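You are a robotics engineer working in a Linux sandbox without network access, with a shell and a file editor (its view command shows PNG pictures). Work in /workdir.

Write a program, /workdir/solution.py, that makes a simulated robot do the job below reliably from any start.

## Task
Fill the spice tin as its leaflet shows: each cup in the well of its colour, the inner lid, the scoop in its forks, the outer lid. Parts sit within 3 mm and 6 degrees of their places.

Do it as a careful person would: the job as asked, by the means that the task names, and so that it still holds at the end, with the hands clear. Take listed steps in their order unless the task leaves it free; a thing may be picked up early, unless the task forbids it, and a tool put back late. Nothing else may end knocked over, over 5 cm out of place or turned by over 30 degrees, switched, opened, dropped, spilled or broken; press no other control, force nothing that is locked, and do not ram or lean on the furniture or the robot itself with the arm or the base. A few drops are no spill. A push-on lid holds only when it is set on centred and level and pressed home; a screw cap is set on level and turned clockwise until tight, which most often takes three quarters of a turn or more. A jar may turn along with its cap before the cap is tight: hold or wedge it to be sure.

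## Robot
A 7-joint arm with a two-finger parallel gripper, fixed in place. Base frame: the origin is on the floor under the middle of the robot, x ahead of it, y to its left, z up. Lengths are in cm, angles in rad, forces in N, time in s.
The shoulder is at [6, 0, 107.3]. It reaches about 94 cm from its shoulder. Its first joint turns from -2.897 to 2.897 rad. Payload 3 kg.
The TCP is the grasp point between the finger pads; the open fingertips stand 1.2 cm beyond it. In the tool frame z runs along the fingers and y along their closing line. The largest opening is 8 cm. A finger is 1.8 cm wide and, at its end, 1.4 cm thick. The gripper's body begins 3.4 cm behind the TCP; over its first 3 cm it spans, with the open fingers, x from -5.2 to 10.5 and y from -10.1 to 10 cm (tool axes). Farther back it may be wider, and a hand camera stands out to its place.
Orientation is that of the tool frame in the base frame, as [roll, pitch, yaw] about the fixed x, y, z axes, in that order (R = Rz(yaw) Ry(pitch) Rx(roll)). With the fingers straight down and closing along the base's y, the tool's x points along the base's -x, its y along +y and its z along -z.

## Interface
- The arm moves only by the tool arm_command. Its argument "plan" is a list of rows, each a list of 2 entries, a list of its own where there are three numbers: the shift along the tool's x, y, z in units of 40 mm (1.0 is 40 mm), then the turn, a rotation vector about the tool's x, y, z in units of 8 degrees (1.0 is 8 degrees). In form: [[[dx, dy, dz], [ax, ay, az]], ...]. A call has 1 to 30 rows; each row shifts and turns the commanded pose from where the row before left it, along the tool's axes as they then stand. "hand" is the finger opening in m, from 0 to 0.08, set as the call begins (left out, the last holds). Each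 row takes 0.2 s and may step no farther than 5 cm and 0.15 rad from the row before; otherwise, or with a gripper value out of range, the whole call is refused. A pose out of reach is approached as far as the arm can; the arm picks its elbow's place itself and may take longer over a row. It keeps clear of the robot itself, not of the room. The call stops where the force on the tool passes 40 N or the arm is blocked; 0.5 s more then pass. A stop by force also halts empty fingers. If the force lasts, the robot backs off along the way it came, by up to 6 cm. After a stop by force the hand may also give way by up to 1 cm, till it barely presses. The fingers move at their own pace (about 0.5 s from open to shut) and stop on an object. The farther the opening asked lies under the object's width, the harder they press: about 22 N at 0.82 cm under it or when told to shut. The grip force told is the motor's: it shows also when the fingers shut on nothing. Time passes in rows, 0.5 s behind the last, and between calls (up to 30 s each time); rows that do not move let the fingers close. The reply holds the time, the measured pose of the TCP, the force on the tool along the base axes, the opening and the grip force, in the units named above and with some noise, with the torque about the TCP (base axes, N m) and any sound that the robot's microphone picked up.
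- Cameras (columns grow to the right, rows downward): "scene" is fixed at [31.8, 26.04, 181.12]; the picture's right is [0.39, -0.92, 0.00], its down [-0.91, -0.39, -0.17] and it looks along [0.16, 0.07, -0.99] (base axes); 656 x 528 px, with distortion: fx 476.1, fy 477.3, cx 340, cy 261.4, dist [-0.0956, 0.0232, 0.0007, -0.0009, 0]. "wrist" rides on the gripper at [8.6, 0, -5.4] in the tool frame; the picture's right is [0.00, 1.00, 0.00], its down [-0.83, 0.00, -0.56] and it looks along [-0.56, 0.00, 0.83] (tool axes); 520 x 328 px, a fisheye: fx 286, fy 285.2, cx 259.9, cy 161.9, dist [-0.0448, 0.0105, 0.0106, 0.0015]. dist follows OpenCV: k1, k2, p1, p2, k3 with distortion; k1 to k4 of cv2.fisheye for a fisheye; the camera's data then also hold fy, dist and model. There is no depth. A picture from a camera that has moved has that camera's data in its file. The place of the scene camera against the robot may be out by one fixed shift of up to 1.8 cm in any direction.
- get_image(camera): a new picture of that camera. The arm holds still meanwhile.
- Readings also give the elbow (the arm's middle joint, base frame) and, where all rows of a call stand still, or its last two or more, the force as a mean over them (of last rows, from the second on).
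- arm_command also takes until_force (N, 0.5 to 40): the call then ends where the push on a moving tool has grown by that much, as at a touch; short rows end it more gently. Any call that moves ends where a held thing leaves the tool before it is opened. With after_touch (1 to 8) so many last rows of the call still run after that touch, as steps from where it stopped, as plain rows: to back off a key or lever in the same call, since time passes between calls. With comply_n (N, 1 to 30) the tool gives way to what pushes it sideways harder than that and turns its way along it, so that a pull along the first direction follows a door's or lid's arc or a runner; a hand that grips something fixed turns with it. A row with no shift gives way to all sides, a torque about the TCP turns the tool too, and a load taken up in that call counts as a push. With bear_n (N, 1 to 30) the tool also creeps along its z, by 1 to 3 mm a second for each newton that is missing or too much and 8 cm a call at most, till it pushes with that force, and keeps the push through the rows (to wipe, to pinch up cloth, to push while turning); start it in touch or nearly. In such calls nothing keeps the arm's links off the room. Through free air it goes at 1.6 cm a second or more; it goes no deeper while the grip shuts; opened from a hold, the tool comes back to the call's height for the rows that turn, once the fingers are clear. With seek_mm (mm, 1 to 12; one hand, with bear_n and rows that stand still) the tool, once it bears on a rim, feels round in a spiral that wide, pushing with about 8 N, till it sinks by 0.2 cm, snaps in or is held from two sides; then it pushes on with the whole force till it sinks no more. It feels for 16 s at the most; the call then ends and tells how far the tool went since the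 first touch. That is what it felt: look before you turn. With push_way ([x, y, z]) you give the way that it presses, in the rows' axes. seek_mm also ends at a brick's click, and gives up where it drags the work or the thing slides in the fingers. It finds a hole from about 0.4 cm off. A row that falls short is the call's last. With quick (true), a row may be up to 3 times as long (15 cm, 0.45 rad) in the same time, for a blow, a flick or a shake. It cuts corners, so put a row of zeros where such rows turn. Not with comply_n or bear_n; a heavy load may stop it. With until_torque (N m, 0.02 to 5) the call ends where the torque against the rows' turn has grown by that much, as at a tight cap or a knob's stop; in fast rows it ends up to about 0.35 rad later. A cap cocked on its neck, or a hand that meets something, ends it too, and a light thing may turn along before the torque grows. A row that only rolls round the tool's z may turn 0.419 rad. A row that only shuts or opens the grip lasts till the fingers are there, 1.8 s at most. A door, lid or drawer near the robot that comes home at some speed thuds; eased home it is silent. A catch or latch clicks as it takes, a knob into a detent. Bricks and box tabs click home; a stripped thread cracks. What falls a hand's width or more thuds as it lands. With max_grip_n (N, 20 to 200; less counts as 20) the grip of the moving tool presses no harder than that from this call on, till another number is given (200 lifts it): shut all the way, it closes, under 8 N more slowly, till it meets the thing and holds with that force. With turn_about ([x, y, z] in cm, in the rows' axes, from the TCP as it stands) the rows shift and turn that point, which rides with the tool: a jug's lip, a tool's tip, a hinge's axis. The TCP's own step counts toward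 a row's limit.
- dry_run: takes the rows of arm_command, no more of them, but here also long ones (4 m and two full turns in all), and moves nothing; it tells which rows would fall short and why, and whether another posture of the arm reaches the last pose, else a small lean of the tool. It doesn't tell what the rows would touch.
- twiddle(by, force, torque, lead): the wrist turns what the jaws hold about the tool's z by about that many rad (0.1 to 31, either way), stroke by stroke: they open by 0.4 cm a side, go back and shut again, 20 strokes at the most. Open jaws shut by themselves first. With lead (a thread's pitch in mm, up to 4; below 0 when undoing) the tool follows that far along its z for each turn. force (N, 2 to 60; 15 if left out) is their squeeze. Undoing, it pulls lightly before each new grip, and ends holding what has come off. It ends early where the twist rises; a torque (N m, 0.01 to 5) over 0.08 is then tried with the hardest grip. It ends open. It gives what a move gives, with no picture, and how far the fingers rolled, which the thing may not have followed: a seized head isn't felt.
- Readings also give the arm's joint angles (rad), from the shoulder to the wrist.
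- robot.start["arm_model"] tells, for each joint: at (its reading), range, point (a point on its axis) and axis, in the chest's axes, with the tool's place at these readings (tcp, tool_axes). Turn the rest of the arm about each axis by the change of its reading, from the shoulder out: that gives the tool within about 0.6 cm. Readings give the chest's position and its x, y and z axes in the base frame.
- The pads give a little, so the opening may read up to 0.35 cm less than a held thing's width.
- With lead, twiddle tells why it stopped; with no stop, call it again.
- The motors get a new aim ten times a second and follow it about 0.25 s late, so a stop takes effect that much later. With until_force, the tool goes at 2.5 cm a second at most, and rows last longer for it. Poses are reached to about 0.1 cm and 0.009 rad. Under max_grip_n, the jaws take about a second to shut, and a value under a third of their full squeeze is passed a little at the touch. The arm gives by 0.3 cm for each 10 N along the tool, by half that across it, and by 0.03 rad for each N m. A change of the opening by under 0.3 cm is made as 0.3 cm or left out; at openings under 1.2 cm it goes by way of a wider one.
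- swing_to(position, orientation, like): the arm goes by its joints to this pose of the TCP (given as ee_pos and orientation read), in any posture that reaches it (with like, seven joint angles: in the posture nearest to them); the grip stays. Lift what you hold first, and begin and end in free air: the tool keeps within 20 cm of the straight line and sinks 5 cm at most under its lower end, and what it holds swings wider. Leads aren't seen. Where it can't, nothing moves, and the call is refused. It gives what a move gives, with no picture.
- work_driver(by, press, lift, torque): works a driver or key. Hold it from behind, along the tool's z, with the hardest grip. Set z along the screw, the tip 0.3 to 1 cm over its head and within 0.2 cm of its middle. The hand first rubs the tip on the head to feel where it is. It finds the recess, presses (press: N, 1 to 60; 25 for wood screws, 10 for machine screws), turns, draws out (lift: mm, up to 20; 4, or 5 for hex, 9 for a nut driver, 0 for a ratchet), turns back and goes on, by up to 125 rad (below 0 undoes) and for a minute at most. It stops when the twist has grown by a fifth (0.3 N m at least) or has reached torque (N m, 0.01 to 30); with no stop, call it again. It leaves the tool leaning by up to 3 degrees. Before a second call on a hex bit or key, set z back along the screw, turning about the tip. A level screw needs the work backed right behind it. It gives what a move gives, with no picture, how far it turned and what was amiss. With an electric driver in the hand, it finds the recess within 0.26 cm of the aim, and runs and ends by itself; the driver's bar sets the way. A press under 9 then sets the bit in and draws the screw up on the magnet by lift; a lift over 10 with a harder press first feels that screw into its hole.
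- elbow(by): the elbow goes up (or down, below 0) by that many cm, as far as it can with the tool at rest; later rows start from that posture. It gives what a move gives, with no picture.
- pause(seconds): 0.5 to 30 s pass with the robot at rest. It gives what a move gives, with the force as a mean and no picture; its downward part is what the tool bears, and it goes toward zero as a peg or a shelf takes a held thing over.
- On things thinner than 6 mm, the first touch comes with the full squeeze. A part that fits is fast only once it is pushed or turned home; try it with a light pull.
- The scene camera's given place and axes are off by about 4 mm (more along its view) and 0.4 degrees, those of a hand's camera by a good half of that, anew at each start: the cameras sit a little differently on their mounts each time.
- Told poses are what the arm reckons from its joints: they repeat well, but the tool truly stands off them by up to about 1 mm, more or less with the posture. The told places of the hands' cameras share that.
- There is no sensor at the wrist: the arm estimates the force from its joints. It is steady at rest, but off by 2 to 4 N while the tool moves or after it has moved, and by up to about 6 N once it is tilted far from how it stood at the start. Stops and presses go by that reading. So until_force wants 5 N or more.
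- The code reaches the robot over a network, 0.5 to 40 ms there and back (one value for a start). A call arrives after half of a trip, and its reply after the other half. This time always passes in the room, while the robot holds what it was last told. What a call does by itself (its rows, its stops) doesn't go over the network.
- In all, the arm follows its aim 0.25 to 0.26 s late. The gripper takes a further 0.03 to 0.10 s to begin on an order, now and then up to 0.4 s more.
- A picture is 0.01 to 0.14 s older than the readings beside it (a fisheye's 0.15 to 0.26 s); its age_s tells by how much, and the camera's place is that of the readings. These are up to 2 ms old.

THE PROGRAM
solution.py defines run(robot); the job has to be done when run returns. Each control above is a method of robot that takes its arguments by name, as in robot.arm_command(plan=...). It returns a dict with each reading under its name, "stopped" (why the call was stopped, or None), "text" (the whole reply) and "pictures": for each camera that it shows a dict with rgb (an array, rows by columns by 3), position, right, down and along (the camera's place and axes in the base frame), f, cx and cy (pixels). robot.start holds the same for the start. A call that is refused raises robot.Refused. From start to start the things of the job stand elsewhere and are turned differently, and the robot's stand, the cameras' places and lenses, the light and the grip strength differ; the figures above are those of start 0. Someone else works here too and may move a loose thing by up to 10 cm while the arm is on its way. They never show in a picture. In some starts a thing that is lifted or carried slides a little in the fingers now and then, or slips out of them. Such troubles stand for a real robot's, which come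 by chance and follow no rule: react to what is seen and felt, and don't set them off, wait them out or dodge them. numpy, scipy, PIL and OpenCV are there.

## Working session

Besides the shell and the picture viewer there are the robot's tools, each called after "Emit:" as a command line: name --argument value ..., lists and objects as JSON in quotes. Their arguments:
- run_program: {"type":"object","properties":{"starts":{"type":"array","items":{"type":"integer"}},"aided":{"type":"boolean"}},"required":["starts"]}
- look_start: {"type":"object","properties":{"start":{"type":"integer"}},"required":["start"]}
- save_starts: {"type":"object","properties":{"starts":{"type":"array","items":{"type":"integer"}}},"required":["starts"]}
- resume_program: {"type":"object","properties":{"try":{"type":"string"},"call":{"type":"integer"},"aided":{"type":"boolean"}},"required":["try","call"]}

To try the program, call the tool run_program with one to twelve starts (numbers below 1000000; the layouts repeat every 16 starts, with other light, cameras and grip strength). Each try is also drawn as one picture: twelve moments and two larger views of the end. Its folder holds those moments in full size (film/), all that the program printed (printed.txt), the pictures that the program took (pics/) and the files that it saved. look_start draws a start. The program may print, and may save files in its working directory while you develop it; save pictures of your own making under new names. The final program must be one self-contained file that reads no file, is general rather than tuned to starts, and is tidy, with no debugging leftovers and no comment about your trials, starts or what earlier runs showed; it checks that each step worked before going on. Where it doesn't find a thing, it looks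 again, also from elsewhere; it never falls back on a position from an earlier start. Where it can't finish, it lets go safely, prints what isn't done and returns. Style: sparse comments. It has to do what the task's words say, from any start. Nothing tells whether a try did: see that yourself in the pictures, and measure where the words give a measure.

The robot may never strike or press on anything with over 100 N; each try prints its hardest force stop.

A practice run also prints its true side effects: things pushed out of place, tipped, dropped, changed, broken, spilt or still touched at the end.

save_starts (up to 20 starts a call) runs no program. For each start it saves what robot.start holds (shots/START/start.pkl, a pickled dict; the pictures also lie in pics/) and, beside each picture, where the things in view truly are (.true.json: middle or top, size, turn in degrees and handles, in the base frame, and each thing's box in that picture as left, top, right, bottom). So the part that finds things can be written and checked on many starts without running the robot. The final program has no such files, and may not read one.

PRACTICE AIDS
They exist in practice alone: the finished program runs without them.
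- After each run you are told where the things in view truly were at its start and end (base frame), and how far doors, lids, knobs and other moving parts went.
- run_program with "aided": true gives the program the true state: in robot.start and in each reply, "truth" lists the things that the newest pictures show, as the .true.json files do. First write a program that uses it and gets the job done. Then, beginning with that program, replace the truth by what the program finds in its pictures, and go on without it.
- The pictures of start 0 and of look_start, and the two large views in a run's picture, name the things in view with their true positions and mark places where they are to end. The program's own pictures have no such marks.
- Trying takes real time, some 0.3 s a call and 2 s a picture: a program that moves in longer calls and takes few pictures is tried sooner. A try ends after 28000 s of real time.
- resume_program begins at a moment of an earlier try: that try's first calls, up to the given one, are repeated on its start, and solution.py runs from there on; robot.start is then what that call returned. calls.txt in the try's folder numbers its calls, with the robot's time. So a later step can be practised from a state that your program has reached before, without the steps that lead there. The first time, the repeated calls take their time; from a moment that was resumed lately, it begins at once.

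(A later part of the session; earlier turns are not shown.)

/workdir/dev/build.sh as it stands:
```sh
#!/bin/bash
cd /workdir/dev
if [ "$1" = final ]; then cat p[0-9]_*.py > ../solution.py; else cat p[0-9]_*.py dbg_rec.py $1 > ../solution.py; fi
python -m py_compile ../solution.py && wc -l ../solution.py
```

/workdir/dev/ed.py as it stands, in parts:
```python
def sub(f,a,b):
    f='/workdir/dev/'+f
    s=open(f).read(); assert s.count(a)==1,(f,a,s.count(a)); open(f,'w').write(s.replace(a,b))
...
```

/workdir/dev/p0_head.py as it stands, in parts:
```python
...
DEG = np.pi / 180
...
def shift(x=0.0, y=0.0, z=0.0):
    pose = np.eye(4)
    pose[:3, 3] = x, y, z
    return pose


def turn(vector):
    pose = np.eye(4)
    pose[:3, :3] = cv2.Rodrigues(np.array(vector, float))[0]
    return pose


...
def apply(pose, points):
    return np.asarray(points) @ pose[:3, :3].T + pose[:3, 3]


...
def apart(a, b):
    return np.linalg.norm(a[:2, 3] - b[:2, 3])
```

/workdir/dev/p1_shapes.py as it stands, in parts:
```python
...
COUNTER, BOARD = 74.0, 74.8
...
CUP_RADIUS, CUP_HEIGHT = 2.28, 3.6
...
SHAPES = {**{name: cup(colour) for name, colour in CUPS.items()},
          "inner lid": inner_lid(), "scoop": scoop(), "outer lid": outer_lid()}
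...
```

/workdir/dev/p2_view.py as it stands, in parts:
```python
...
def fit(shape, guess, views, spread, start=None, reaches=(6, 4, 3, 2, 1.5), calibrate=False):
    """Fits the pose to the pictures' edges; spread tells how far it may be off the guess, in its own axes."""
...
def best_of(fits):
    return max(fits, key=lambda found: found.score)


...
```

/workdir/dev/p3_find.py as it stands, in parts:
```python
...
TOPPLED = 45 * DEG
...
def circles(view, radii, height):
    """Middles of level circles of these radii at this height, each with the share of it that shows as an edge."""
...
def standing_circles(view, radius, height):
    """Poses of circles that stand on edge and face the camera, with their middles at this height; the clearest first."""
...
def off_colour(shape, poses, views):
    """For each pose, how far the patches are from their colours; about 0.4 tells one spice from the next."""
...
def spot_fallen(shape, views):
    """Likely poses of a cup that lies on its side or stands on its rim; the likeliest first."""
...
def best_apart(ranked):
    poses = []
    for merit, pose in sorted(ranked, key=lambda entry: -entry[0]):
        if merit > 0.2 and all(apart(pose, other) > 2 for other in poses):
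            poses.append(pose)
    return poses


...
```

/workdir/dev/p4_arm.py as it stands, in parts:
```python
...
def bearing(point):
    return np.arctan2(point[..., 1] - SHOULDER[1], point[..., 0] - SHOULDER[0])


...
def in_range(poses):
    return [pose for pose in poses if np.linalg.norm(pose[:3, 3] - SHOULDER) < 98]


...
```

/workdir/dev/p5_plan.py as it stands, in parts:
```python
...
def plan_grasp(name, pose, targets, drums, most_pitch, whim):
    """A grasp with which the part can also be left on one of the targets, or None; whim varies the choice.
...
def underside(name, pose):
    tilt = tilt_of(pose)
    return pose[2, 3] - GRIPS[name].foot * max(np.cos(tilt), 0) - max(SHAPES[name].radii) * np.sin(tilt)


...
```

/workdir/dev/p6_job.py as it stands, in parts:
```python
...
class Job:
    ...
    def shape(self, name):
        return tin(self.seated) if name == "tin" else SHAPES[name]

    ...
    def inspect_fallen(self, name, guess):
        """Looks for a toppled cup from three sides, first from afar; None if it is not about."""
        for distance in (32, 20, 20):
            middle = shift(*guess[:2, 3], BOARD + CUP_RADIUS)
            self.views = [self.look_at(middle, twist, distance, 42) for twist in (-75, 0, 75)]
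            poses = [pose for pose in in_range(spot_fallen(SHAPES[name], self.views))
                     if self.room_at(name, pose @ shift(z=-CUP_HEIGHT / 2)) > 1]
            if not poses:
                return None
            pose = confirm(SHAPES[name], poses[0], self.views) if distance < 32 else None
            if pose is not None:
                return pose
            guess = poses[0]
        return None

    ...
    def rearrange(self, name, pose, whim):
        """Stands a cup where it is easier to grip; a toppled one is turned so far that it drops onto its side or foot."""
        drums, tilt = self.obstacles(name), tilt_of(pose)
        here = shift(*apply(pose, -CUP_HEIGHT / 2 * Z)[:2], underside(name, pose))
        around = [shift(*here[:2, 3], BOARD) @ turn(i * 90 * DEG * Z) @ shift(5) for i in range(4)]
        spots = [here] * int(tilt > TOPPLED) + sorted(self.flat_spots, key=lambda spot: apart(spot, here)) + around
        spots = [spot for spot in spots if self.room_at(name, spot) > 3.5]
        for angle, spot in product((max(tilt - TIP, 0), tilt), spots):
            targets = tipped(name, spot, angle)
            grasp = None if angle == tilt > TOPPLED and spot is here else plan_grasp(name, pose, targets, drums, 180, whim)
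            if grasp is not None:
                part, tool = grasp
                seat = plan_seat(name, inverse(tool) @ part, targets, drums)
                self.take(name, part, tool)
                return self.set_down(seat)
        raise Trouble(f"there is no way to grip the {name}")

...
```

```bash
cd /workdir/dev; cat p3*.py p4*.py
```

```text
# ---------------------------------------------------------------- finding

TOPPLED = 45 * DEG


def edge_field(image):
    """At each pixel the way across the edge there, with its angle doubled; the length tells how clear it is."""
    dx, dy = (cv2.Sobel(image, -1, *order, scale=0.125) for order in [(1, 0), (0, 1)])
    weight = 1 / ((dx * dx + dy * dy).sum(2) + 6)
    return (dx * dx - dy * dy).sum(2) * weight, (2 * dx * dy).sum(2) * weight


@lru_cache(32)
def circles(view, radii, height):
    """Middles of level circles of these radii at this height, each with the share of it that shows as an edge."""
    cell, extent = min(0.09 + 0.03 * radii[0], 0.25), 10 + 1.1 * (view.eye[2] - height)
    span = np.arange(-extent, extent, cell)
    grid = np.dstack([*np.meshgrid(view.eye[0] + span, view.eye[1] + span), np.full([len(span)] * 2, height)])
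    seen = cv2.erode(view.sees(grid).astype(np.float32), None)
    fields = [field * seen for field in edge_field(view.colours(view.project(grid)))]
    reach = int(max(radii) / cell) + 3
    y, x = np.mgrid[-reach:reach + 1, -reach:reach + 1]
    band = sum(np.exp(-0.5 * (np.hypot(x, y) - radius / cell) ** 2) for radius in radii)
    band /= band.sum()
    double = 2 * np.arctan2(y, x)
    total, shown = (sum(cv2.filter2D(image, -1, kernel, borderType=cv2.BORDER_CONSTANT) for image, kernel in pairs)
                    for pairs in [zip(fields, (band * np.cos(double), band * np.sin(double))), [(seen, band)]])
    share = total / np.maximum(shown, 0.8)
    peaks = (share == cv2.dilate(share, np.ones((15, 15)))) & (share > 0.3)
    return list(zip(share[peaks], grid[peaks]))


def standing_circles(view, radius, height):
    """Poses of circles that stand on edge and face the camera, with their middles at this height; the clearest first."""
    span = np.arange(-1.8, 1.8, 0.02) * (view.eye[2] - height)
    grid = np.dstack([*np.meshgrid(view.eye[0] + span, view.eye[1] + span), np.full([len(span)] * 2, height)])
    faces = [turn(heading * Z) @ turn(90 * DEG * Y) for heading in np.arange(24) * 15 * DEG]
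    field = cv2.GaussianBlur(np.dstack(edge_field(view.image)), (0, 0), 1.0) @ [1, 1j]
    seen, shares = view.sees(grid), np.zeros([len(faces), *grid.shape[:2]], np.float32)
    for face, share in zip(faces, shares):
        where = seen & (unit(view.eye - grid) @ face[:3, 2] > 0.4)
        pixels = view.project(grid[where][:, None] + apply(face, dab(radius, 0)))
        along = (np.roll(pixels, 1, 1) - np.roll(pixels, -1, 1)) @ [1, 1j]
        columns, rows = np.moveaxis(pixels.round().astype(int).clip(0, np.array(field.shape[::-1]) - 1), -1, 0)
        share[where] = -(field[rows, columns] * along.conj() / along).real.mean(1)
    best, which = shares.max(0), shares.argmax(0)
    peaks = (best == cv2.dilate(best, np.ones((7, 7)))) & (best > 0.3)
    return [shift(*grid[peaks][i]) @ faces[which[peaks][i]] for i in np.argsort(-best[peaks])]


def off_colour(shape, poses, views):
    """For each pose, how far the patches are from their colours; about 0.4 tells one spice from the next."""
    spots, wanted = (np.array(column) for column in zip(*shape.patches))
    points = np.array([apply(pose, spots) for pose in poses])
    misses = []
    for view in views:
        seen = np.array([view.sees(some, placed(pose, shape.drums)) for some, pose in zip(points, poses)])
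        colours = view.colours(view.project(points).reshape(len(poses), -1, 2)).reshape(points.shape)
        red, green, blue = np.moveaxis(np.log((colours + 8) / (wanted[:, None] + 8)), -1, 0)
        miss = np.linalg.norm([red - green, blue - green, 0.1 * (red + green + blue)], axis=0)
        misses.append(np.ma.array(miss, mask=~seen | (seen.mean(2, keepdims=True) < 0.45)))
    return np.ma.median(np.ma.median(np.ma.concatenate(misses, 2), 2), 1).filled(np.inf)


def facing(views, point):
    """The two views that look most steeply down on the point."""
    seeing = [view for view in views if view.sees(point[None])[0]]
    return sorted(seeing, key=lambda view: -unit(view.eye - point)[2])[:2]


def spot(shape, views, levels):
    """Likely poses of a part in the pictures, with its origin at one of these heights; the likeliest first."""
    marks = [mark for view, level in product(views, levels) for mark in circles(view, shape.radii, level + shape.rise)]
    tried, ranked = [], []
    for _, point in sorted(marks, key=lambda mark: -mark[0])[:120]:
        near = facing(views, point)
        if not near or any(np.linalg.norm(point - other) < 0.7 for other in tried):
            continue
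        tried.append(point)
        origin = shift(*point - shape.rise * Z)
        guesses = [origin @ turn(2 * np.pi * i / shape.turns * Z) for i in range(shape.turns)]
        misses = off_colour(shape, guesses, near[:1])
        fits = [fit(shape, guesses[i], near, shape.spread) for i in np.argsort(misses)[:3] if misses[i] < 0.36]
        ranked += [(score - 0.7 * off_colour(shape, [pose], near)[0], pose) for pose, score in fits]
    return best_apart(ranked)


def spot_fallen(shape, views):
    """Likely poses of a cup that lies on its side or stands on its rim; the likeliest first."""
    ranked = []
    for view, surface in product(views, (COUNTER, BOARD)):
        marks = sorted(circles(view, shape.radii, surface + CUP_HEIGHT), key=lambda mark: -mark[0])
        ends = standing_circles(view, shape.radii[0], surface + CUP_RADIUS)[:12]
        for guess in ends + [shift(*point) for _, point in marks[:8]]:
            pose, score = best_of(fit(shape, start, views, shape.spread) for start in (guess, guess @ shape.flip))
            miss = off_colour(shape, [pose], views)[0]
            ranked.append((score - 0.7 * (miss if np.isfinite(miss) else 0.15), pose))
    return best_apart(ranked)


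def best_apart(ranked):
    poses = []
    for merit, pose in sorted(ranked, key=lambda entry: -entry[0]):
        if merit > 0.2 and all(apart(pose, other) > 2 for other in poses):
            poses.append(pose)
    return poses


def confirm(shape, guess, views):
    """The part's exact pose, or None if the pictures don't bear the guess out."""
    scatter = np.array(shape.spread) * [0.1, 0.1, 0.3, 1, 1, 0.1]
    fits = [polish(shape, guess, views, shape.spread, scatter)]
    if shape.flip is not None:
        fits.append(polish(shape, fits[0].pose @ shape.flip, views, shape.spread, scatter))
    pose, score = max(fits, key=lambda found: found.score + 0.015 * found.pose[2, 2])
    each = sorted(fit(shape, pose, [view], [1e-3] * 6, reaches=(1.5,)).score for view in views)
    miss = off_colour(shape, [pose], views)[0]
    coloured = miss < 0.3 or np.isinf(miss) and tilt_of(pose) > TOPPLED
    return pose if score > 0.47 and min(each[-2:]) > 0.36 and coloured else None
# ---------------------------------------------------------------- arm

SHOULDER = np.array([6.0, 0.0, 107.3])
WRIST_BACK, WRIST_SIDE = 20.7, 8.8
STRETCH = (23.5, 71.6)
TWIST = (-124 * DEG, 222 * DEG)
FINGERS_DOWN = turn(np.pi * Y)
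CAMERA_PLACE, CAMERA_PITCH = np.array([8.6, 0.0, -5.4]), 34 * DEG


def tool_pose(point, heading, lean=0.0):
    """The camera looks toward heading; a positive lean points the fingers that way too."""
    return shift(*point) @ turn(heading * Z) @ turn(-lean * Y) @ FINGERS_DOWN


def bearing(point):
    return np.arctan2(point[..., 1] - SHOULDER[1], point[..., 0] - SHOULDER[0])


def twist_of(tool):
    """The hand's heading against the way from the shoulder to it."""
    return wrap(yaw_of(tool @ FINGERS_DOWN) - bearing(tool[..., :3, 3]), np.mean(TWIST))


def stretch_of(tool):
    """How far the wrist is from the shoulder."""
    x, y, z = np.einsum("...ij,...i->j...", tool[..., :3, :3], SHOULDER - tool[..., :3, 3])
    return np.hypot(np.hypot(x, y) - WRIST_SIDE, z + WRIST_BACK)


def reachable(tool, spare=0.0):
    stretch, twist = stretch_of(tool), twist_of(tool)
    return (STRETCH[0] <= stretch) & (stretch <= STRETCH[1] - spare) & (TWIST[0] <= twist) & (twist <= TWIST[1])


def in_range(poses):
    return [pose for pose in poses if np.linalg.norm(pose[:3, 3] - SHOULDER) < 98]


def view_pose(target, twist, pitch, distance):
    """A reachable pose whose camera aims at target, as near as may be to this pitch from the vertical."""
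    heading = bearing(target) + twist
    for angle in sorted(np.arange(0, 62, 2) * DEG, key=lambda a: abs(a - pitch)):
        eye = target - distance * apply(turn(heading * Z), [np.sin(angle), 0, -np.cos(angle)])
        tool = tool_pose(eye, heading, angle - CAMERA_PITCH) @ shift(*-CAMERA_PLACE)
        if reachable(tool, spare=1):
            return tool
    raise Trouble("a place is out of sight")


def arc(start, end):
    """The way from start to end round the shoulder, with the wrist turning within its range."""
    def split(tool):
        x, y = tool[:2, 3] - SHOULDER[:2]
        way, twist = bearing(tool[:3, 3]), twist_of(tool)
        slant = step_to(turn((way + twist) * Z), tool @ FINGERS_DOWN)[3:]
        return np.array([np.hypot(x, y), way, tool[2, 3], twist, *slant])

    first, last = split(start), split(end)
    limit = max(stretch_of(start), stretch_of(end), STRETCH[1] - 2)

    def at(share):
        radius, way, height, twist, *slant = first + share * (last - first)
        spoke, hand = shift(*SHOULDER[:2], height) @ turn(way * Z), turn(twist * Z) @ turn(slant) @ FINGERS_DOWN
        too_far = max(stretch_of(spoke @ shift(radius) @ hand) - limit, 0)
        return spoke @ shift(radius - too_far) @ hand
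    return at


def row(start, end):
    step = step_to(start, end)
    return [(step[:3] / 4).tolist(), (step[3:] / (8 * DEG)).tolist()]


class Arm:
    """Keeps track of the measured pose and of the commanded one (aim), from which the rows count."""

    def __init__(self, robot):
        self.robot = robot
        self.note(robot.start)
        self.aim = self.pose

    def note(self, reply):
        self.pose = shift(*reply["ee_pos"]) @ turn(Rotation.from_euler("xyz", reply["orientation"]).as_rotvec())
        self.gap = reply["finger_gap"]
        self.joints = reply["joint angles"]
        self.stopped = reply["stopped"]

    def miss(self, tool):
        return np.linalg.norm(self.pose[:3, 3] - tool[:3, 3])

    def follow(self, path, **options):
        """Runs through the poses; false if the robot stopped on the way."""
        for first in range(0, len(path), 30):
            part = path[first:first + 30]
            try:
                self.note(self.robot.arm_command(plan=[row(a, b) for a, b in zip([self.aim] + part, part)], **options))
            except self.robot.Refused as refusal:
                raise Trouble(f"a move was refused ({refusal})") from refusal
            if self.stopped:
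                self.aim = self.pose
                return False
            self.aim = part[-1]
        astray = self.miss(self.aim) > 0.4 or np.linalg.norm(step_to(self.aim, self.pose)[3:]) > 1.5 * DEG
        self.aim = self.pose if astray else between(self.aim, self.pose, 0.3)
        return True

    def move(self, tool, pace=3.5):
        """A smooth move through free air."""
        way = arc(self.aim, tool)
        probe = [way(share) for share in np.linspace(0, 1, 11)]
        steps = [step_to(a, b) for a, b in zip(probe, probe[1:])]
        length = 10 * max(max(np.linalg.norm(step[:3]) / pace, np.linalg.norm(step[3:]) / 0.14) for step in steps)
        count = int(1.5 * length) + 1
        path = [way(3 * s * s - 2 * s ** 3) for s in np.arange(1, count + 1) / count]
        if not self.follow(path + [tool] * 3):
            raise Trouble(f"a move was stopped ({self.stopped})")
        if self.miss(tool) > 0.6:
            raise Trouble("a move fell short")

    def settle(self, tool):
        """Moves there and works off the joints' stiction."""
        for _ in range(3):
            self.move(tool)
            if apart(self.pose, tool) < 0.06:
                break

    def feel(self, tool, force, stride=0.4):
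        """A straight, slow move that ends at a touch; true if there was one."""
        count = int(np.linalg.norm(tool[:3, 3] - self.aim[:3, 3]) / stride) + 1
        return not self.follow([between(self.aim, tool, (i + 1) / count) for i in range(count)], until_force=force)

    def unwind(self):
        """The elbow creeps round from move to move; this brings it back before a joint reaches its end."""
        if abs(self.joints[2]) < 1.0:
            return
        way = bearing(self.pose[:3, 3])
        tool = tool_pose(SHOULDER + apply(turn(way * Z), [40, 0, -3]), way)
        with suppress(Trouble):
            self.move(tool)
        with suppress(self.robot.Refused):
            angles = Rotation.from_matrix(tool[:3, :3]).as_euler("xyz")
            self.note(self.robot.swing_to(position=tool[:3, 3].tolist(), orientation=angles.tolist(),
                                          like=[float(way), 0, 0, 2.2, 0, 0.9, 0]))
            self.aim = self.pose

    def at_height(self, z):
        return shift(z=z - self.aim[2, 3]) @ self.aim

    def fingers(self, gap):
        self.follow([self.aim] * 3, hand=float(np.clip(gap, 0, 8)) / 100)
```

```bash
cd /workdir/dev; cat p5*.py; cat dbg_rec.py topple.py
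```

```text
# ---------------------------------------------------------------- grasps

# width, opening, release: finger gaps when holding, taking and letting go
# bites: where on the part the pads' middles may close, the best first
# pitch: how far the hand may lean against the part at the tin, in degrees
# spins: how many ways round the hand may stand to the part
# play: how far the part may sit off its planned pose in the fingers
# foot: how far the part reaches below its origin
# depth: how far it sinks into its place
# proud: how high over its place it may stand to be let go
# slack: how far beside its place it may be seen to count as in it
# wrong_way: the cost of setting the part down turned otherwise than its place
Grip = namedtuple("Grip", "width opening release bites pitch spins play foot depth proud slack wrong_way")
CUP_GRIP = Grip(4.55, 6.0, 5.0, [(x, 0, z) for z in (-1.4, -1.0, -0.6, -2.0, -2.6) for x in (0, -0.33, 0.33)], 16, 24,
                play=(0.3, 0.04, 0.5, 0.005, 0.15, 1e-3), foot=CUP_HEIGHT, depth=1.0, proud=0.45, slack=0.3, wrong_way=0)
GRIPS = {**dict.fromkeys(CUPS, CUP_GRIP),
         "inner lid": Grip(2.0, 3.6, 3.0, [(0, 0, 1.65), (0, 0, 1.85)], 44, 24, play=(0.1, 0.1, 0.3, 0.03, 0.03, 0.1),
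                           foot=0, depth=0.6, proud=0.3, slack=0.4, wrong_way=12),
         "scoop": Grip(1.1, 2.6, 2.0, [(-3.49, 0, 0.4)], 0, 2, play=(0.02, 0.04, 0.3, 0.01, 0.12, 0.01),
                       foot=0.55, depth=0.7, proud=0.35, slack=0.2, wrong_way=np.inf),
         "outer lid": Grip(2.75, 4.4, 3.8, [(0, 0, 4.7), (0, 0, 4.95)], 44, 24, play=(0.15, 0.04, 0.3, 0.005, 0.05, 1e-3),
                           foot=0, depth=1.5, proud=0.7, slack=0.4, wrong_way=0)}
PAD_MIDDLE, FINGERTIP = 0.6, 1.2
MOST_LEAN, TIP = 46 * DEG, 64 * DEG


def hand_lines(gap):
    """Short lines of three points through the fingers and under the hand's body, and which are the body's."""
    fingers = [[[x, side * (gap / 2 + share * max(1.4, 1.05 + 0.52 * up)), FINGERTIP - up] for share in (0, 0.5, 1)]
               for x, side, up in product((-0.9, 0.9), (-1, 1), (0, 0.7, 1.2, 2, 2.8))]
    body = [[[x, y + step, -3.4] for step in (-2.5, 0, 2.5)] for x, y in product(np.linspace(-5.2, 10.5, 6), (-7.5, 0, 7.5))]
    return np.array(fingers + body), np.array([[False]] * len(fingers) + [[True]] * len(body))


def awkwardness(all_tools, gap, drums):
    """The cost of each tool pose: infinite if out of reach or in collision."""
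    costs, lean = np.full(all_tools.shape[:-2], np.inf), np.pi - tilt_of(all_tools)
    chosen = (lean < MOST_LEAN) & reachable(all_tools) & reachable(shift(z=8) @ all_tools)
    tools, (lines, body) = all_tools[chosen], hand_lines(gap)
    wanted, needed = np.where(body, 1.5, 0.5), np.where(body, 0.5, -0.1)
    points = lines @ np.swapaxes(tools[:, None, :3, :3], 2, 3) + tools[:, None, None, :3, 3]
    lowest = points[..., 2][:, body[:, 0]].min((1, 2))
    possible = lowest > BOARD + 0.7
    cost = ((twist_of(tools) / (110 * DEG)) ** 2 + lean[chosen] * (1 + lean[chosen]) + 0.25 * np.maximum(82 - lowest, 0)
            + 0.3 * np.maximum(stretch_of(tools) - STRETCH[1] + 4, 0))
    for drum in drums:
        if (np.linalg.norm(tools[:, :3, 3] - drum.pose[:3, 3], axis=1) < drum.radius + 18).any():
            x, y, z = np.moveaxis(apply(inverse(drum.pose), points), -1, 0)
            out = np.hypot(x, y)
            within = np.where(body, -1, drum.bore) - out.max(2, keepdims=True)
            beyond = np.where(body, out, out.min(2, keepdims=True)) - drum.radius
            room = np.maximum(np.maximum(within, beyond), np.maximum(z - drum.height, -z - 1))
            cost += 3 * np.maximum(1 - room / wanted, 0).max((1, 2)) ** 2
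            possible &= (room > needed).all((1, 2))
    costs[chosen] = np.where(possible, cost, np.inf)
    return costs


def spins(grip):
    return np.array([turn(2 * np.pi * i / grip.spins * Z) for i in range(grip.spins)])


def plan_grasp(name, pose, targets, drums, most_pitch, whim):
    """A grasp with which the part can also be left on one of the targets, or None; whim varies the choice.

    It is given as the part's pose, turned to suit the hand if the part is round, and the tool's pose.
    """
    grip = GRIPS[name]
    options = list(product(grip.bites, np.arange(-most_pitch, most_pitch + 1, 4) * DEG))
    grasps = np.array([shift(*bite) @ turn(pitch * Y) @ FINGERS_DOWN @ shift(z=-PAD_MIDDLE) for bite, pitch in options])
    hub = shift(*grip.bites[0][:2])
    ways = hub @ spins(grip) @ inverse(hub)
    grasps = ways @ grasps[:, None]
    cost = awkwardness(pose @ grasps, grip.opening, drums + placed(pose, SHAPES[name].drums))
    cost += np.array([[np.abs(np.subtract(bite, grip.bites[0])).sum()] for bite, _ in options])
    useful = np.isfinite(cost).any(1)
    leave = np.min([awkwardness(target @ grasps[useful], grip.release, drums) for target in targets], axis=0)
    cost[useful] += 1.2 * np.minimum(leave, leave.min(1, keepdims=True) + grip.wrong_way)
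    cost += whim * np.random.default_rng().random(cost.shape)
    option, spin = np.unravel_index(cost.argmin(), cost.shape)
    if np.isinf(cost[option, spin]):
        return None
    return pose @ ways[spin] if grip.wrong_way == 0 else pose, pose @ grasps[option, spin]


def plan_seat(name, hold, targets, drums):
    """The pose on one of the targets in which the held part can best be set down."""
    grip = GRIPS[name]
    seats = np.array(targets)[:, None] @ spins(grip)
    cost = awkwardness(seats @ inverse(hold), grip.release, drums)
    cost[:, 1:] += grip.wrong_way
    if np.isinf(cost.min()):
        raise Trouble(f"there is no room to set the {name} down")
    return seats[np.unravel_index(cost.argmin(), cost.shape)]


def underside(name, pose):
    tilt = tilt_of(pose)
    return pose[2, 3] - GRIPS[name].foot * max(np.cos(tilt), 0) - max(SHAPES[name].radii) * np.sin(tilt)


def tipped(name, spot, tilt):
    """The poses of a cup that touches down on the spot with this tilt, facing every way."""
    pose = turn(tilt * Y) @ shift(z=CUP_HEIGHT / 2)
    return list(spot @ spins(CUP_GRIP) @ shift(z=-underside(name, pose)) @ pose)


# ---------------------------------------------------------------- development recorder
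import pickle as _pickle, time as _time
np.set_printoptions(precision=2, suppress=True, linewidth=220)
_ALIAS = {"tin": "round spice tin", "scoop": "wooden spice scoop"}


class _Rec:
    def __init__(self, robot):
        self._r = robot
        self.start = robot.start
        self.Refused = robot.Refused
        self.log = [("start", {}, robot.start)]
        self.truth = {t["name"]: t for t in robot.start.get("truth", [])}
        self.pics = 0
        self.notes = []

    def __getattr__(self, name):
        f = getattr(self._r, name)
        def call(**kw):
            r = f(**kw)
            self.log.append((name, kw, r))
            if name == "swing_to": _say("swing", np.array(self.log[-2][2].get("joint angles", 0)), np.array(r["joint angles"]), r["stopped"], np.array(r["ee_pos"]) - kw["position"])
            self.pics += name == "get_image"
            for t in r.get("truth", []):
                self.truth[t["name"]] = t
            snd = [l for l in r.get("text", "").splitlines() if any(w in l for w in ("sound", "heard", "click", "thud", "stopped")) and "as much as was asked" not in l]
            if snd: _say("SOUND", snd)
            return r
        return call

    def save(self):
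        _pickle.dump(self.log, open("log.pkl", "wb"))
        _pickle.dump([(n, k, {a: b for a, b in r.items() if a != "pictures"}) for n, k, r in self.log], open("lite.pkl", "wb"))
        _pickle.dump(self.notes, open("notes.pkl", "wb"))


_R = None
_out = []
def _say(*a):
    _out.append(f"[{len(_R.log) - 1} p{_R.pics}] " + " ".join(str(x) for x in a))
def _err(name, pose):
    t = _R.truth.get(_ALIAS.get(name, name))
    if t is None or "size" not in t: return f"at {pose[:3, 3]} tilt {tilt_of(pose) / DEG:.1f}"
    c = apply(pose, [0, 0, -1.8] if name in CUPS else [-2.21, 0, 0] if name == "scoop" else [0, 0, t["size"][2] / 2])
    yaw = "" if name in CUPS or name == "outer lid" else f" dyaw {wrap(yaw_of(pose) - t['yaw'] * DEG) / DEG:.1f}"
    return f"true {t['centre']} err {c - t['centre']} tilt {tilt_of(pose) / DEG:.1f}/{t['tilt']}{yaw}"
def _wrap(owner, name, report):
    f = owner[name] if isinstance(owner, dict) else getattr(owner, name)
    def g(*a, **k):
        try:
            r = f(*a, **k)
        except Trouble as e:
            _say("TROUBLE in", name, e)
            raise
        report(r, *a, **k)
        return r
    owner.__setitem__(name, g) if isinstance(owner, dict) else setattr(owner, name, g)
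_last = {}
_wrap(globals(), "polish", lambda r, *a, **k: _last.update(before=_last.get("polish", 0), polish=r.score))
_wrap(globals(), "fit", lambda r, *a, **k: _last.update(fit=r.score))
def _hold(j):
    h = inverse(j.load.hold)
    return f"tool in part {h[:3, 3]} rot {step_to(FINGERS_DOWN, h)[3:] / DEG}"
_wrap(globals(), "in_range", lambda r, p: _last.setdefault("firsts", []).append(r[0] if r else None))
def _survey(r, j):
    firsts = _last.pop("firsts")[-len(j.places):]
    _say("survey", {n[:4]: len(p) for n, p in j.places.items()}, "best in tin:", [n for n, p in zip(j.places, firsts) if n != "tin" and p is not None and j.in_tin(p)],
         "wrong:", [n for n, p in j.places.items() if p and _ALIAS.get(n, n) in _R.truth and np.linalg.norm(p[0][:2, 3] - _R.truth[_ALIAS.get(n, n)]["centre"][:2]) > 3.5])
_wrap(Job, "survey", _survey)
_wrap(Job, "calibrate", lambda r, j: _say("mount", j.mount[:3], j.mount[3:] / DEG, _err("tin", j.places["tin"][0]), f"score {_last['polish']:.2f}"))
_wrap(Job, "inspect", lambda r, j, n, g: _R.notes.append(("inspect", _R.pics, n, g if r is None else r, j.mount)) or _say("inspect", n, "NONE" if r is None else _err(n, r), f"score {_last['before']:.2f}/{_last['polish']:.2f}" if n in CUPS else f"score {_last['polish']:.2f}"))
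_wrap(Job, "inspect_fallen", lambda r, j, n, g: _R.notes.append(("inspect", _R.pics, n, g if r is None else r, j.mount)) or _say("fallen", n, "NONE" if r is None else _err(n, r), f"score {_last['before']:.2f}/{_last['polish']:.2f}" if n in CUPS else f"score {_last['polish']:.2f}"))
_wrap(globals(), "plan_grasp", lambda r, n, *a: _say("  no grasp") if r is None else _say("  grasp", n, (inverse(r[0]) @ r[1])[:3, 3], f"lean {180 - tilt_of(r[1]) / DEG:.0f} twist {twist_of(r[1]) / DEG:.0f} stretch {stretch_of(r[1]):.1f}"))
_wrap(Job, "take", lambda r, j, n, *a, **k: None)
def _inhand(r, j):
    _R.notes.append(("hand", _R.pics, j.load.name, j.arm.pose @ j.load.hold, j.mount))
    _say("  hand", _hold(j), f"score {_last['polish']:.2f} gap {j.arm.gap:.2f}", _err(j.load.name, j.arm.pose @ j.load.hold))
_wrap(Job, "look_in_hand", _inhand)
def _tin(r, j, v):
    _R.notes.append(("tin", _R.pics, dict(j.seated), j.places["tin"][0], j.mount))
    _say("  tin", _err("tin", j.places["tin"][0]) if r else "NONE", f"score {_last['fit']:.2f}")
_wrap(Job, "refit_tin", _tin)
_wrap(Job, "lower", lambda r, j, s: _say("  lower", f"height {r:.2f} twist {twist_of(j.arm.pose) / DEG:.0f} stretch {stretch_of(j.arm.pose):.1f} off", ((j.arm.pose @ j.load.hold)[:2, 3] - s[:2, 3]), "F", _R.log[-1][2].get("ft_force")))
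_wrap(Job, "in_place", lambda r, j, n, p: apart(p, j.target(n)) < 3 and _say("  in place", r, step_to(j.target(n), p)[:3], step_to(j.target(n), p)[3:] / DEG))
_run = run


def run(robot):
    global _R
    _R = _Rec(robot)
    try:
        _run(_R)
    finally:
        _R.save()
        open("debug.txt", "w").write("\n".join(_out) + "\n")
        print("cpu", round(_time.process_time(), 1), "pics", _R.pics, "calls", len(_R.log))


def _work(self):
    self.arm.fingers(8)
    self.survey()
    self.calibrate()
    for name, times in [("turmeric cup", 1), ("chilli cup", 2), ("salt cup", 1), ("mustard seed cup", 2), ("cardamom cup", 1), ("cumin cup", 1)]:
        try:
            for k in range(times):
                pose = squared(self.locate(name)); tilt = tilt_of(pose); drums = self.obstacles(name)
                here = shift(*apply(pose, -CUP_HEIGHT / 2 * Z)[:2], underside(name, pose))
                targets = tipped(name, here, tilt + TIP)
                grasp = plan_grasp(name, pose, targets, drums, 180, 0)
                if grasp is None: break
                seat = plan_seat(name, inverse(grasp[1]) @ grasp[0], targets, drums)
                self.take(name, *grasp)
                self.set_down(seat)
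        except Trouble as e:
            _say("toppling failed", e); self.recover()
        self.places[name] = [shift(*self.places[name][0][:2, 3], SHAPES[name].level)]
        self.flat_spots = self.flat_spots[:-1] if False else self.flat_spots
        _say("======== toppled", name)
        self.put(name)
Job.work = _work
```

```bash
cd /workdir/dev; mkdir -p bak/ctx4; cp p[0-9]_*.py bak/ctx4/; cat ed.py; cat > /tmp/e1.py <<'EOF'
import sys; sys.path.insert(0,'/workdir/dev')
from ed import *
sub('p6_job.py', '''        here = shift(*apply(pose, -CUP_HEIGHT / 2 * Z)[:2], underside(name, pose))
        around = [shift(*here[:2, 3], BOARD) @ turn(i * 90 * DEG * Z) @ shift(5) for i in range(4)]
        spots = [here] * int(tilt > TOPPLED) + sorted(self.flat_spots, key=lambda spot: apart(spot, here)) + around
''', '''        here = shift(*apply(pose, -CUP_HEIGHT / 2 * Z)[:2], BOARD) @ turn(bearing(pose[:3, 3]) * Z)
        around = [here @ turn(way * DEG * Z) @ shift(4) for way in (0, 50, -50, 100, -100)]
        flat = sorted(self.flat_spots, key=lambda spot: apart(spot, here))
        spots = around[:3] + flat + around[3:] if tilt > TOPPLED else flat + around
''')
sub('p6_job.py', '''            grasp = None if angle == tilt > TOPPLED and spot is here else plan_grasp(name, pose, targets, drums, 180, whim)
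''', '''            grasp = plan_grasp(name, pose, targets, drums, 180, whim)
''')
sub('p6_job.py', '''        for distance in (32, 20, 20):
            middle''', '''        poses = []
        for distance in (32, 20, 20):
            middle''')
sub('p6_job.py', "in_range(spot_fallen(SHAPES[name], self.views))", "in_range(spot_fallen(SHAPES[name], self.views, poses[:2]))")
sub('p3_find.py', '''def spot_fallen(shape, views):
    """Likely poses of a cup that lies on its side or stands on its rim; the likeliest first."""
    ranked = []
    for view, surface in product(views, (COUNTER, BOARD)):
        marks = sorted(circles(view, shape.radii, surface + CUP_HEIGHT), key=lambda mark: -mark[0])
        ends = standing_circles(view, shape.radii[0], surface + CUP_RADIUS)[:12]
        for guess in ends + [shift(*point) for _, point in marks[:8]]:
            pose, score = best_of(fit(shape, start, views, shape.spread) for start in (guess, guess @ shape.flip))
            miss = off_colour(shape, [pose], views)[0]
            ranked.append((score - 0.7 * (miss if np.isfinite(miss) else 0.15), pose))
    return best_apart(ranked)
''', '''def spot_fallen(shape, views, hints):
    """Likely poses of a cup that lies on its side or stands on its rim; the likeliest first."""
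    guesses, ranked = list(hints), []
    for view, surface in product(views, (COUNTER, BOARD)):
        marks = sorted(circles(view, shape.radii, surface + CUP_HEIGHT), key=lambda mark: -mark[0])
        guesses += standing_circles(view, shape.radii[0], surface + CUP_RADIUS)[:12]
        guesses += [shift(*point) for _, point in marks[:8]]
    for guess in guesses:
        pose, score = best_of(fit(shape, start, views, shape.spread) for start in (guess, guess @ shape.flip))
        miss = off_colour(shape, [pose], views)[0]
        ranked.append((score - 0.7 * (miss if np.isfinite(miss) else 0.15), pose))
    return best_apart(ranked)
''')
EOF
python /tmp/e1.py && ./build.sh; cat check.py drops.py
```

```text
def sub(f,a,b):
    f='/workdir/dev/'+f
    s=open(f).read(); assert s.count(a)==1,(f,a,s.count(a)); open(f,'w').write(s.replace(a,b))
def cut(f,a,b,new):
    f='/workdir/dev/'+f
    s=open(f).read(); i=s.index(a); j=s.index(b,i+1) if b else len(s); open(f,'w').write(s[:i]+new+s[j:])
1209 ../solution.py
import pickle,sys,glob,numpy as np
W=["turmeric","chilli","cardamom","salt","cumin","mustard seed","rose petal"]
for f in sorted(sum([glob.glob(f'/workdir/runs/{a}*/lite.pkl') for a in sys.argv[1:]],[])):
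    log=pickle.load(open(f,'rb')); truth={}; rel={}; maxF=0
    for n,kw,r in log:
        now={t['name']:t for t in r.get('truth',[])}
        truth.update(now)
        if 'ft_force' in r: maxF=max(maxF,np.linalg.norm(r['ft_force']))
        tin=truth.get('round spice tin')
        for k,t in now.items():
            if tin and 'centre' in t and 'tilt' in t:
                a=np.radians(tin['yaw']); d=np.array(t['centre'])-tin['centre']
                rel[k]=(np.array([d[0]*np.cos(a)+d[1]*np.sin(a),-d[0]*np.sin(a)+d[1]*np.cos(a),t['centre'][2]]),t['tilt'],(t['yaw']-tin['yaw']+180)%360-180)
    out=[]
    for i,w in enumerate(W):
        p,tl,_=rel[w+' cup']; a=np.radians(60*(i-1)); want=np.array([5.785*np.cos(a),5.785*np.sin(a)])*(i>0)
        out.append((np.linalg.norm(p[:2]-want),abs(p[2]-76.2),tl))
    s=f"{f.split('/')[-2]:16s} cups worst xy {max(o[0] for o in out):.2f} z {max(o[1] for o in out):.1f} tilt {max(o[2] for o in out)}"
    for k,want in [('inner lid',(0,0,79.4)),('wooden spice scoop',(0,-4.7,79.8)),('outer lid',(0,0,80.5))]:
        if k in rel:
            p,tl,y=rel[k]; s+=f" | {k[:5]} {np.round(p-want,2)} t{tl}"+(f" y{y}" if k!='outer lid' else '')
    print(s,f"maxF {maxF:.0f}")
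import pickle,sys,glob,numpy as np
np.set_printoptions(precision=1,suppress=True,linewidth=200)
for f in sorted(sum([glob.glob(f'/workdir/runs/{a}*/lite.pkl') for a in sys.argv[1:]],[])):
    log=pickle.load(open(f,'rb')); truth={}; last=None; tclose=0
    for i,(n,kw,r) in enumerate(log):
        prev=dict(truth)
        for t in r.get('truth',[]): truth[t['name']]=t
        if kw.get('hand')==0.0: tclose=r['time_s']; pclose=np.array(r['ee_pos']); gf=r['finger_force']
        if 'left the tool' in (r.get('stopped') or ''):
            name=min((k for k in prev if 'centre' in prev[k] and 'board' not in k and 'tin' not in k),key=lambda k:np.linalg.norm(np.array(prev[k]['centre'])-np.array(last['ee_pos'])))
            later=[t for _,_,q in log[i:i+9] for t in q.get('truth',[]) if t['name']==name]
            e=later[-1] if later else None
            print(f.split('/')[-2],i,name[:8],f"gf {gf:.0f} dt {r['time_s']-tclose:.1f} row {r['stopped'].split(':')[0][15:]}/{len(kw['plan'])} tcp rel {np.array(r['ee_pos'])-pclose}", 'landed',None if e is None else (np.array(e['centre'][:2])-np.array(r['ee_pos'][:2]),e['centre'][2],e['tilt']))
        if 'ee_pos' in r: last=r
```

Emit:
run_program --starts '[32,33,34,35,36,37,38,39]' --aided true

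```text
start 32: the program ran to its end; ended at 624 s after 332 calls; force stops 0; side effects: none; picture: runs/022_start32/film.png
truly, at the start (base frame, cm): round spice tin middle [53.0, 28.9, 76.4], turned 51.0 degrees; turmeric cup middle [55.9, 7.4, 76.6], turned 87.0 degrees; chilli cup middle [43.2, 41.5, 76.6], turned -26.0 degrees; cardamom cup middle [71.1, -7.4, 76.6], turned -116.0 degrees; salt cup middle [24.8, 52.4, 76.6], turned -107.0 degrees; cumin cup middle [59.6, 0.2, 76.3], turned 156.0 degrees; mustard seed cup middle [27.9, 42.5, 76.6], turned -57.0 degrees; rose petal cup middle [70.9, 7.3, 76.6], turned -45.0 degrees; inner lid middle [42.9, 67.6, 75.9], turned 25.0 degrees; wooden spice scoop middle [34.3, 49.5, 75.9], turned -44.0 degrees; outer lid middle [79.8, 16.2, 77.7], turned -45.0 degrees; spice board middle [36.9, 52.6, 74.7], turned -44.0 degrees
truly, at the end (base frame, cm): round spice tin middle [53.1, 28.9, 76.4], turned 51.0 degrees; inner lid middle [53.3, 28.9, 79.4], turned 51.0 degrees; wooden spice scoop middle [56.8, 25.8, 79.8], turned 51.0 degrees; outer lid middle [53.3, 28.9, 80.5], turned -25.0 degrees; spice board middle [74.6, 11.0, 74.4], turned -45.0 degrees; spice board middle [36.9, 52.6, 74.7], turned -44.0 degrees; spice tin leaflet middle [80.5, 54.4, 87.3], turned -39.0 degrees
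cpu 54.2 pics 93 calls 333

start 33: the program ran to its end; ended at 644 s after 351 calls; force stops 0; side effects: none; picture: runs/022_start33/film.png
truly, at the start (base frame, cm): round spice tin middle [59.7, 49.6, 76.4], turned -45.0 degrees; turmeric cup middle [54.4, 24.7, 76.3], turned 99.0 degrees; chilli cup middle [22.6, 50.7, 76.4], turned 37.0 degrees; cardamom cup middle [65.4, 14.2, 76.6], turned 106.0 degrees; salt cup middle [20.5, 59.7, 76.6], turned -33.0 degrees; cumin cup middle [74.8, 45.1, 76.3], turned -20.0 degrees; mustard seed cup middle [38.8, 50.0, 76.6], turned -154.0 degrees; rose petal cup middle [70.9, 21.4, 76.6], turned -45.0 degrees; inner lid middle [47.3, 65.7, 76.0], turned 138.0 degrees; wooden spice scoop middle [33.8, 59.1, 75.9], turned -46.0 degrees; outer lid middle [79.8, 30.3, 77.7], turned -45.0 degrees
truly, at the end (base frame, cm): round spice tin middle [59.8, 49.7, 76.4], turned -45.0 degrees; inner lid middle [59.9, 49.8, 79.4], turned -46.0 degrees; wooden spice scoop middle [56.4, 46.6, 79.8], turned -47.0 degrees; outer lid middle [59.9, 49.8, 80.5], turned -15.0 degrees; spice tin leaflet middle [76.8, 74.0, 87.3], turned -41.0 degrees; spice board middle [74.6, 25.1, 74.4], turned -45.0 degrees; spice board middle [36.5, 62.1, 74.7], turned -46.0 degrees
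cpu 53.7 pics 99 calls 352

start 34: the program ran to its end; ended at 726 s after 389 calls; force stops 0; side effects: none; picture: runs/022_start34/film.png
truly, at the start (base frame, cm): round spice tin middle [47.0, 35.3, 76.4], turned 98.0 degrees; turmeric cup middle [55.9, 18.7, 76.6], turned 128.0 degrees; chilli cup middle [20.9, 63.1, 76.6], turned 156.0 degrees; cardamom cup middle [68.0, 2.5, 76.6], turned -154.0 degrees; salt cup middle [13.9, 53.0, 76.3], turned -32.0 degrees; cumin cup middle [62.2, 12.7, 76.6], turned -45.0 degrees; mustard seed cup middle [33.1, 43.6, 76.4], turned 134.0 degrees; rose petal cup middle [67.4, 17.9, 76.6], turned -45.0 degrees; inner lid middle [35.5, 71.8, 76.0], turned 138.0 degrees; wooden spice scoop middle [28.8, 58.1, 75.9], turned -45.0 degrees; outer lid middle [76.3, 26.8, 77.7], turned -45.0 degrees; tiffin lid middle [12.9, 69.2, 75.4], turned 135.0 degrees; red tiffin tin middle [1.9, 72.9, 76.3], turned -45.0 degrees; spice board middle [31.5, 61.2, 74.7], turned -45.0 degrees; blue napkin middle [22.1, 85.0, 76.6], its own corners [[20.9, 86.1, 74.0], [29.6, 89.9, 74.5], [21.4, 92.1, 74.1], [14.3, 84.4, 74.7]], 14% lying open
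truly, at the end (base frame, cm): round spice tin middle [47.0, 35.7, 76.4], turned 97.0 degrees; inner lid middle [46.9, 35.8, 79.4], turned 97.0 degrees; wooden spice scoop middle [51.6, 36.3, 79.8], turned 97.0 degrees; outer lid middle [47.0, 35.8, 80.5], turned -24.0 degrees; spice board middle [71.1, 21.6, 74.4], turned -45.0 degrees; spice board middle [31.5, 61.2, 74.7], turned -45.0 degrees; spice tin leaflet middle [77.9, 61.4, 87.3], turned -32.0 degrees
cpu 67.8 pics 109 calls 390

start 35: the program ran to its end; ended at 727 s after 399 calls; force stops 0; side effects: none; picture: runs/022_start35/film.png
truly, at the start (base frame, cm): round spice tin middle [43.6, 48.7, 76.4], turned -134.0 degrees; turmeric cup middle [54.3, 31.4, 76.6], turned -127.0 degrees; chilli cup middle [15.0, 55.8, 76.6], turned -66.0 degrees; cardamom cup middle [55.9, 39.9, 76.3], turned 12.0 degrees; salt cup middle [19.3, 48.1, 76.6], turned -147.0 degrees; cumin cup middle [56.9, 12.0, 76.6], turned -83.0 degrees; mustard seed cup middle [27.3, 54.6, 76.6], turned -168.0 degrees; rose petal cup middle [47.8, 27.6, 76.6], turned 172.0 degrees; inner lid middle [30.3, 80.3, 76.0], turned 137.0 degrees; wooden spice scoop middle [22.0, 63.2, 75.9], turned -43.0 degrees; outer lid middle [72.9, 34.2, 77.7], turned -127.0 degrees
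truly, at the end (base frame, cm): round spice tin middle [43.7, 48.8, 76.4], turned -133.0 degrees; inner lid middle [43.8, 48.8, 79.4], turned -134.0 degrees; wooden spice scoop middle [40.5, 52.3, 79.8], turned -135.0 degrees; outer lid middle [43.8, 48.8, 80.5], turned -110.0 degrees; spice board middle [64.0, 28.6, 74.4], turned -45.0 degrees; spice board middle [24.6, 66.3, 74.7], turned -43.0 degrees; spice tin leaflet middle [66.5, 73.8, 87.3], turned -43.0 degrees
Another try at the scoop: a move was stopped (stopped in row 8: the held thing left the tool; the commanded pose is now the measured one).
cpu 68.5 pics 112 calls 400

start 36: the program ran to its end; ended at 1545 s after 990 calls; force stops 0; side effects: none; picture: runs/022_start36/film.png
truly, at the start (base frame, cm): round spice tin middle [54.2, 42.3, 76.4], turned -44.0 degrees; turmeric cup middle [56.2, 20.7, 76.6], turned -21.0 degrees; chilli cup middle [29.5, 48.7, 76.6], turned -148.0 degrees; cardamom cup middle [65.4, 0.6, 76.4], turned -39.0 degrees; salt cup middle [18.4, 60.4, 76.6], turned -151.0 degrees; cumin cup middle [63.5, 11.4, 76.6], turned 143.0 degrees; mustard seed cup middle [38.2, 47.3, 76.3], turned -133.0 degrees; rose petal cup middle [53.6, 12.4, 76.3], turned -132.0 degrees; inner lid middle [37.6, 67.0, 76.0], turned -43.0 degrees; wooden spice scoop middle [30.0, 58.4, 75.9], turned -43.0 degrees; outer lid middle [79.2, 24.3, 77.7], turned 64.0 degrees; spice board middle [70.1, 21.6, 74.4], turned -47.0 degrees
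truly, at the end (base frame, cm): round spice tin middle [54.3, 42.4, 76.4], turned -44.0 degrees; inner lid middle [54.3, 42.5, 79.4], turned -44.0 degrees; wooden spice scoop middle [29.9, 58.9, 75.9], turned -42.0 degrees; outer lid middle [79.2, 24.3, 77.7], turned 64.0 degrees; spice board middle [32.5, 61.5, 74.7], turned -43.0 degrees; tiffin lid middle [12.9, 69.2, 75.4], turned 135.0 degrees; blue napkin middle [22.1, 85.0, 76.6], its own corners [[20.9, 86.1, 74.0], [29.6, 89.9, 74.5], [21.4, 92.1, 74.1], [14.3, 84.4, 74.7]], 14% lying open; red tiffin tin middle [1.9, 72.9, 76.3], turned -45.0 degrees
Another try at the scoop: the scoop does not go into its place.
Another try at the scoop: the scoop does not go into its place.
Another try at the scoop: the scoop does not go into its place.
Another try at the scoop: the scoop does not go into its place.
Another try at the scoop: the scoop does not go into its place.
Another try at the scoop: the scoop does not go into its place.
Another try at the scoop: the scoop does not go into its place.
Another try at the scoop: the scoop does not go into its place.
Another try at the scoop: the scoop does not go into its place.
Another try at the scoop: the scoop does not go into its place.
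Stopped: the scoop could not be put in its place. Not done: scoop, outer lid.
cpu 89.8 pics 245 calls 991

start 37: the program ran to its end; ended at 887 s after 472 calls; force stops 0; side effects: none; picture: runs/022_start37/film.png
truly, at the start (base frame, cm): round spice tin middle [52.4, 43.7, 76.4], turned 37.0 degrees; turmeric cup middle [57.0, 19.8, 76.6], turned -45.0 degrees; chilli cup middle [11.8, 52.4, 76.6], turned 97.0 degrees; cardamom cup middle [72.4, 8.2, 76.6], turned -138.0 degrees; salt cup middle [34.0, 47.4, 76.6], turned 176.0 degrees; cumin cup middle [57.6, 10.7, 76.6], turned 93.0 degrees; mustard seed cup middle [18.8, 43.1, 76.6], turned 51.0 degrees; rose petal cup middle [47.9, 14.3, 76.3], turned 4.0 degrees; inner lid middle [32.4, 70.4, 76.0], turned -137.0 degrees; wooden spice scoop middle [25.3, 54.6, 75.9], turned -45.0 degrees; outer lid middle [73.5, 25.4, 77.7], turned -45.0 degrees; spice board middle [27.9, 57.6, 74.7], turned -45.0 degrees; tiffin lid middle [9.3, 65.6, 75.4], turned 135.0 degrees; red tiffin tin middle [-1.6, 69.4, 76.3], turned -45.0 degrees
truly, at the end (base frame, cm): round spice tin middle [52.5, 43.8, 76.4], turned 37.0 degrees; inner lid middle [52.6, 43.8, 79.4], turned 36.0 degrees; wooden spice scoop middle [55.3, 39.9, 79.8], turned 36.0 degrees; outer lid middle [52.6, 43.9, 80.5], turned -10.0 degrees; spice tin leaflet middle [69.6, 65.6, 87.3], turned -48.0 degrees; spice board middle [68.3, 20.2, 74.4], turned -45.0 degrees; spice board middle [27.9, 57.6, 74.7], turned -45.0 degrees
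Another try at the rose petal cup: the rose petal cup has moved.
cpu 90.9 pics 127 calls 473

start 38: the program ran to its end; ended at 754 s after 402 calls; force stops 0; side effects: none; picture: runs/022_start38/film.png
truly, at the start (base frame, cm): round spice tin middle [49.6, 39.2, 76.4], turned 63.0 degrees; turmeric cup middle [60.2, 23.9, 76.6], turned -48.0 degrees; chilli cup middle [29.2, 56.4, 76.6], turned -43.0 degrees; cardamom cup middle [71.9, 14.5, 76.6], turned 71.0 degrees; salt cup middle [26.3, 63.1, 76.6], turned 156.0 degrees; cumin cup middle [65.3, 18.1, 76.6], turned -48.0 degrees; mustard seed cup middle [14.8, 60.2, 75.8], turned 176.0 degrees; rose petal cup middle [70.8, 22.9, 76.6], turned -48.0 degrees; inner lid middle [42.8, 71.1, 76.0], turned -43.0 degrees; wooden spice scoop middle [35.2, 62.5, 75.9], turned -43.0 degrees; outer lid middle [88.6, 32.4, 77.6], turned 133.0 degrees; spice board middle [74.7, 26.4, 74.4], turned -48.0 degrees
truly, at the end (base frame, cm): round spice tin middle [49.5, 39.3, 76.4], turned 63.0 degrees; inner lid middle [49.6, 39.3, 79.4], turned 62.0 degrees; wooden spice scoop middle [53.8, 37.3, 79.8], turned 63.0 degrees; outer lid middle [88.6, 32.4, 77.6], turned 133.0 degrees; spice board middle [74.7, 26.4, 74.4], turned -48.0 degrees; spice board middle [37.7, 65.6, 74.7], turned -43.0 degrees
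Stopped: the tin was not found. Not done: scoop, outer lid.
cpu 80.6 pics 131 calls 403

start 39: the program ran to its end; ended at 638 s after 346 calls; force stops 0; side effects: none; picture: runs/022_start39/film.png
truly, at the start (base frame, cm): round spice tin middle [49.9, 47.0, 76.4], turned -45.0 degrees; turmeric cup middle [51.0, 18.2, 76.6], turned -148.0 degrees; chilli cup middle [12.0, 57.5, 76.3], turned 179.0 degrees; cardamom cup middle [63.6, 41.2, 76.2], turned 63.0 degrees; salt cup middle [25.6, 42.3, 76.3], turned -70.0 degrees; cumin cup middle [59.3, 25.0, 76.6], turned 20.0 degrees; mustard seed cup middle [26.6, 52.9, 76.6], turned 35.0 degrees; rose petal cup middle [54.4, 31.7, 76.3], turned 177.0 degrees; inner lid middle [36.6, 70.3, 76.0], turned 50.0 degrees; wooden spice scoop middle [27.3, 61.5, 75.9], turned -49.0 degrees; outer lid middle [76.4, 29.6, 77.7], turned -34.0 degrees; spice board middle [67.5, 25.1, 74.4], turned -45.0 degrees
truly, at the end (base frame, cm): round spice tin middle [49.8, 47.1, 76.4], turned -45.0 degrees; inner lid middle [49.8, 47.2, 79.4], turned -45.0 degrees; wooden spice scoop middle [46.4, 44.0, 79.8], turned -46.0 degrees; outer lid middle [49.7, 47.1, 80.5], turned -19.0 degrees; spice tin leaflet middle [72.5, 67.1, 87.3], turned -44.0 degrees; spice board middle [67.5, 25.1, 74.4], turned -45.0 degrees; spice board middle [30.2, 64.3, 74.7], turned -49.0 degrees
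cpu 60.7 pics 97 calls 347
```

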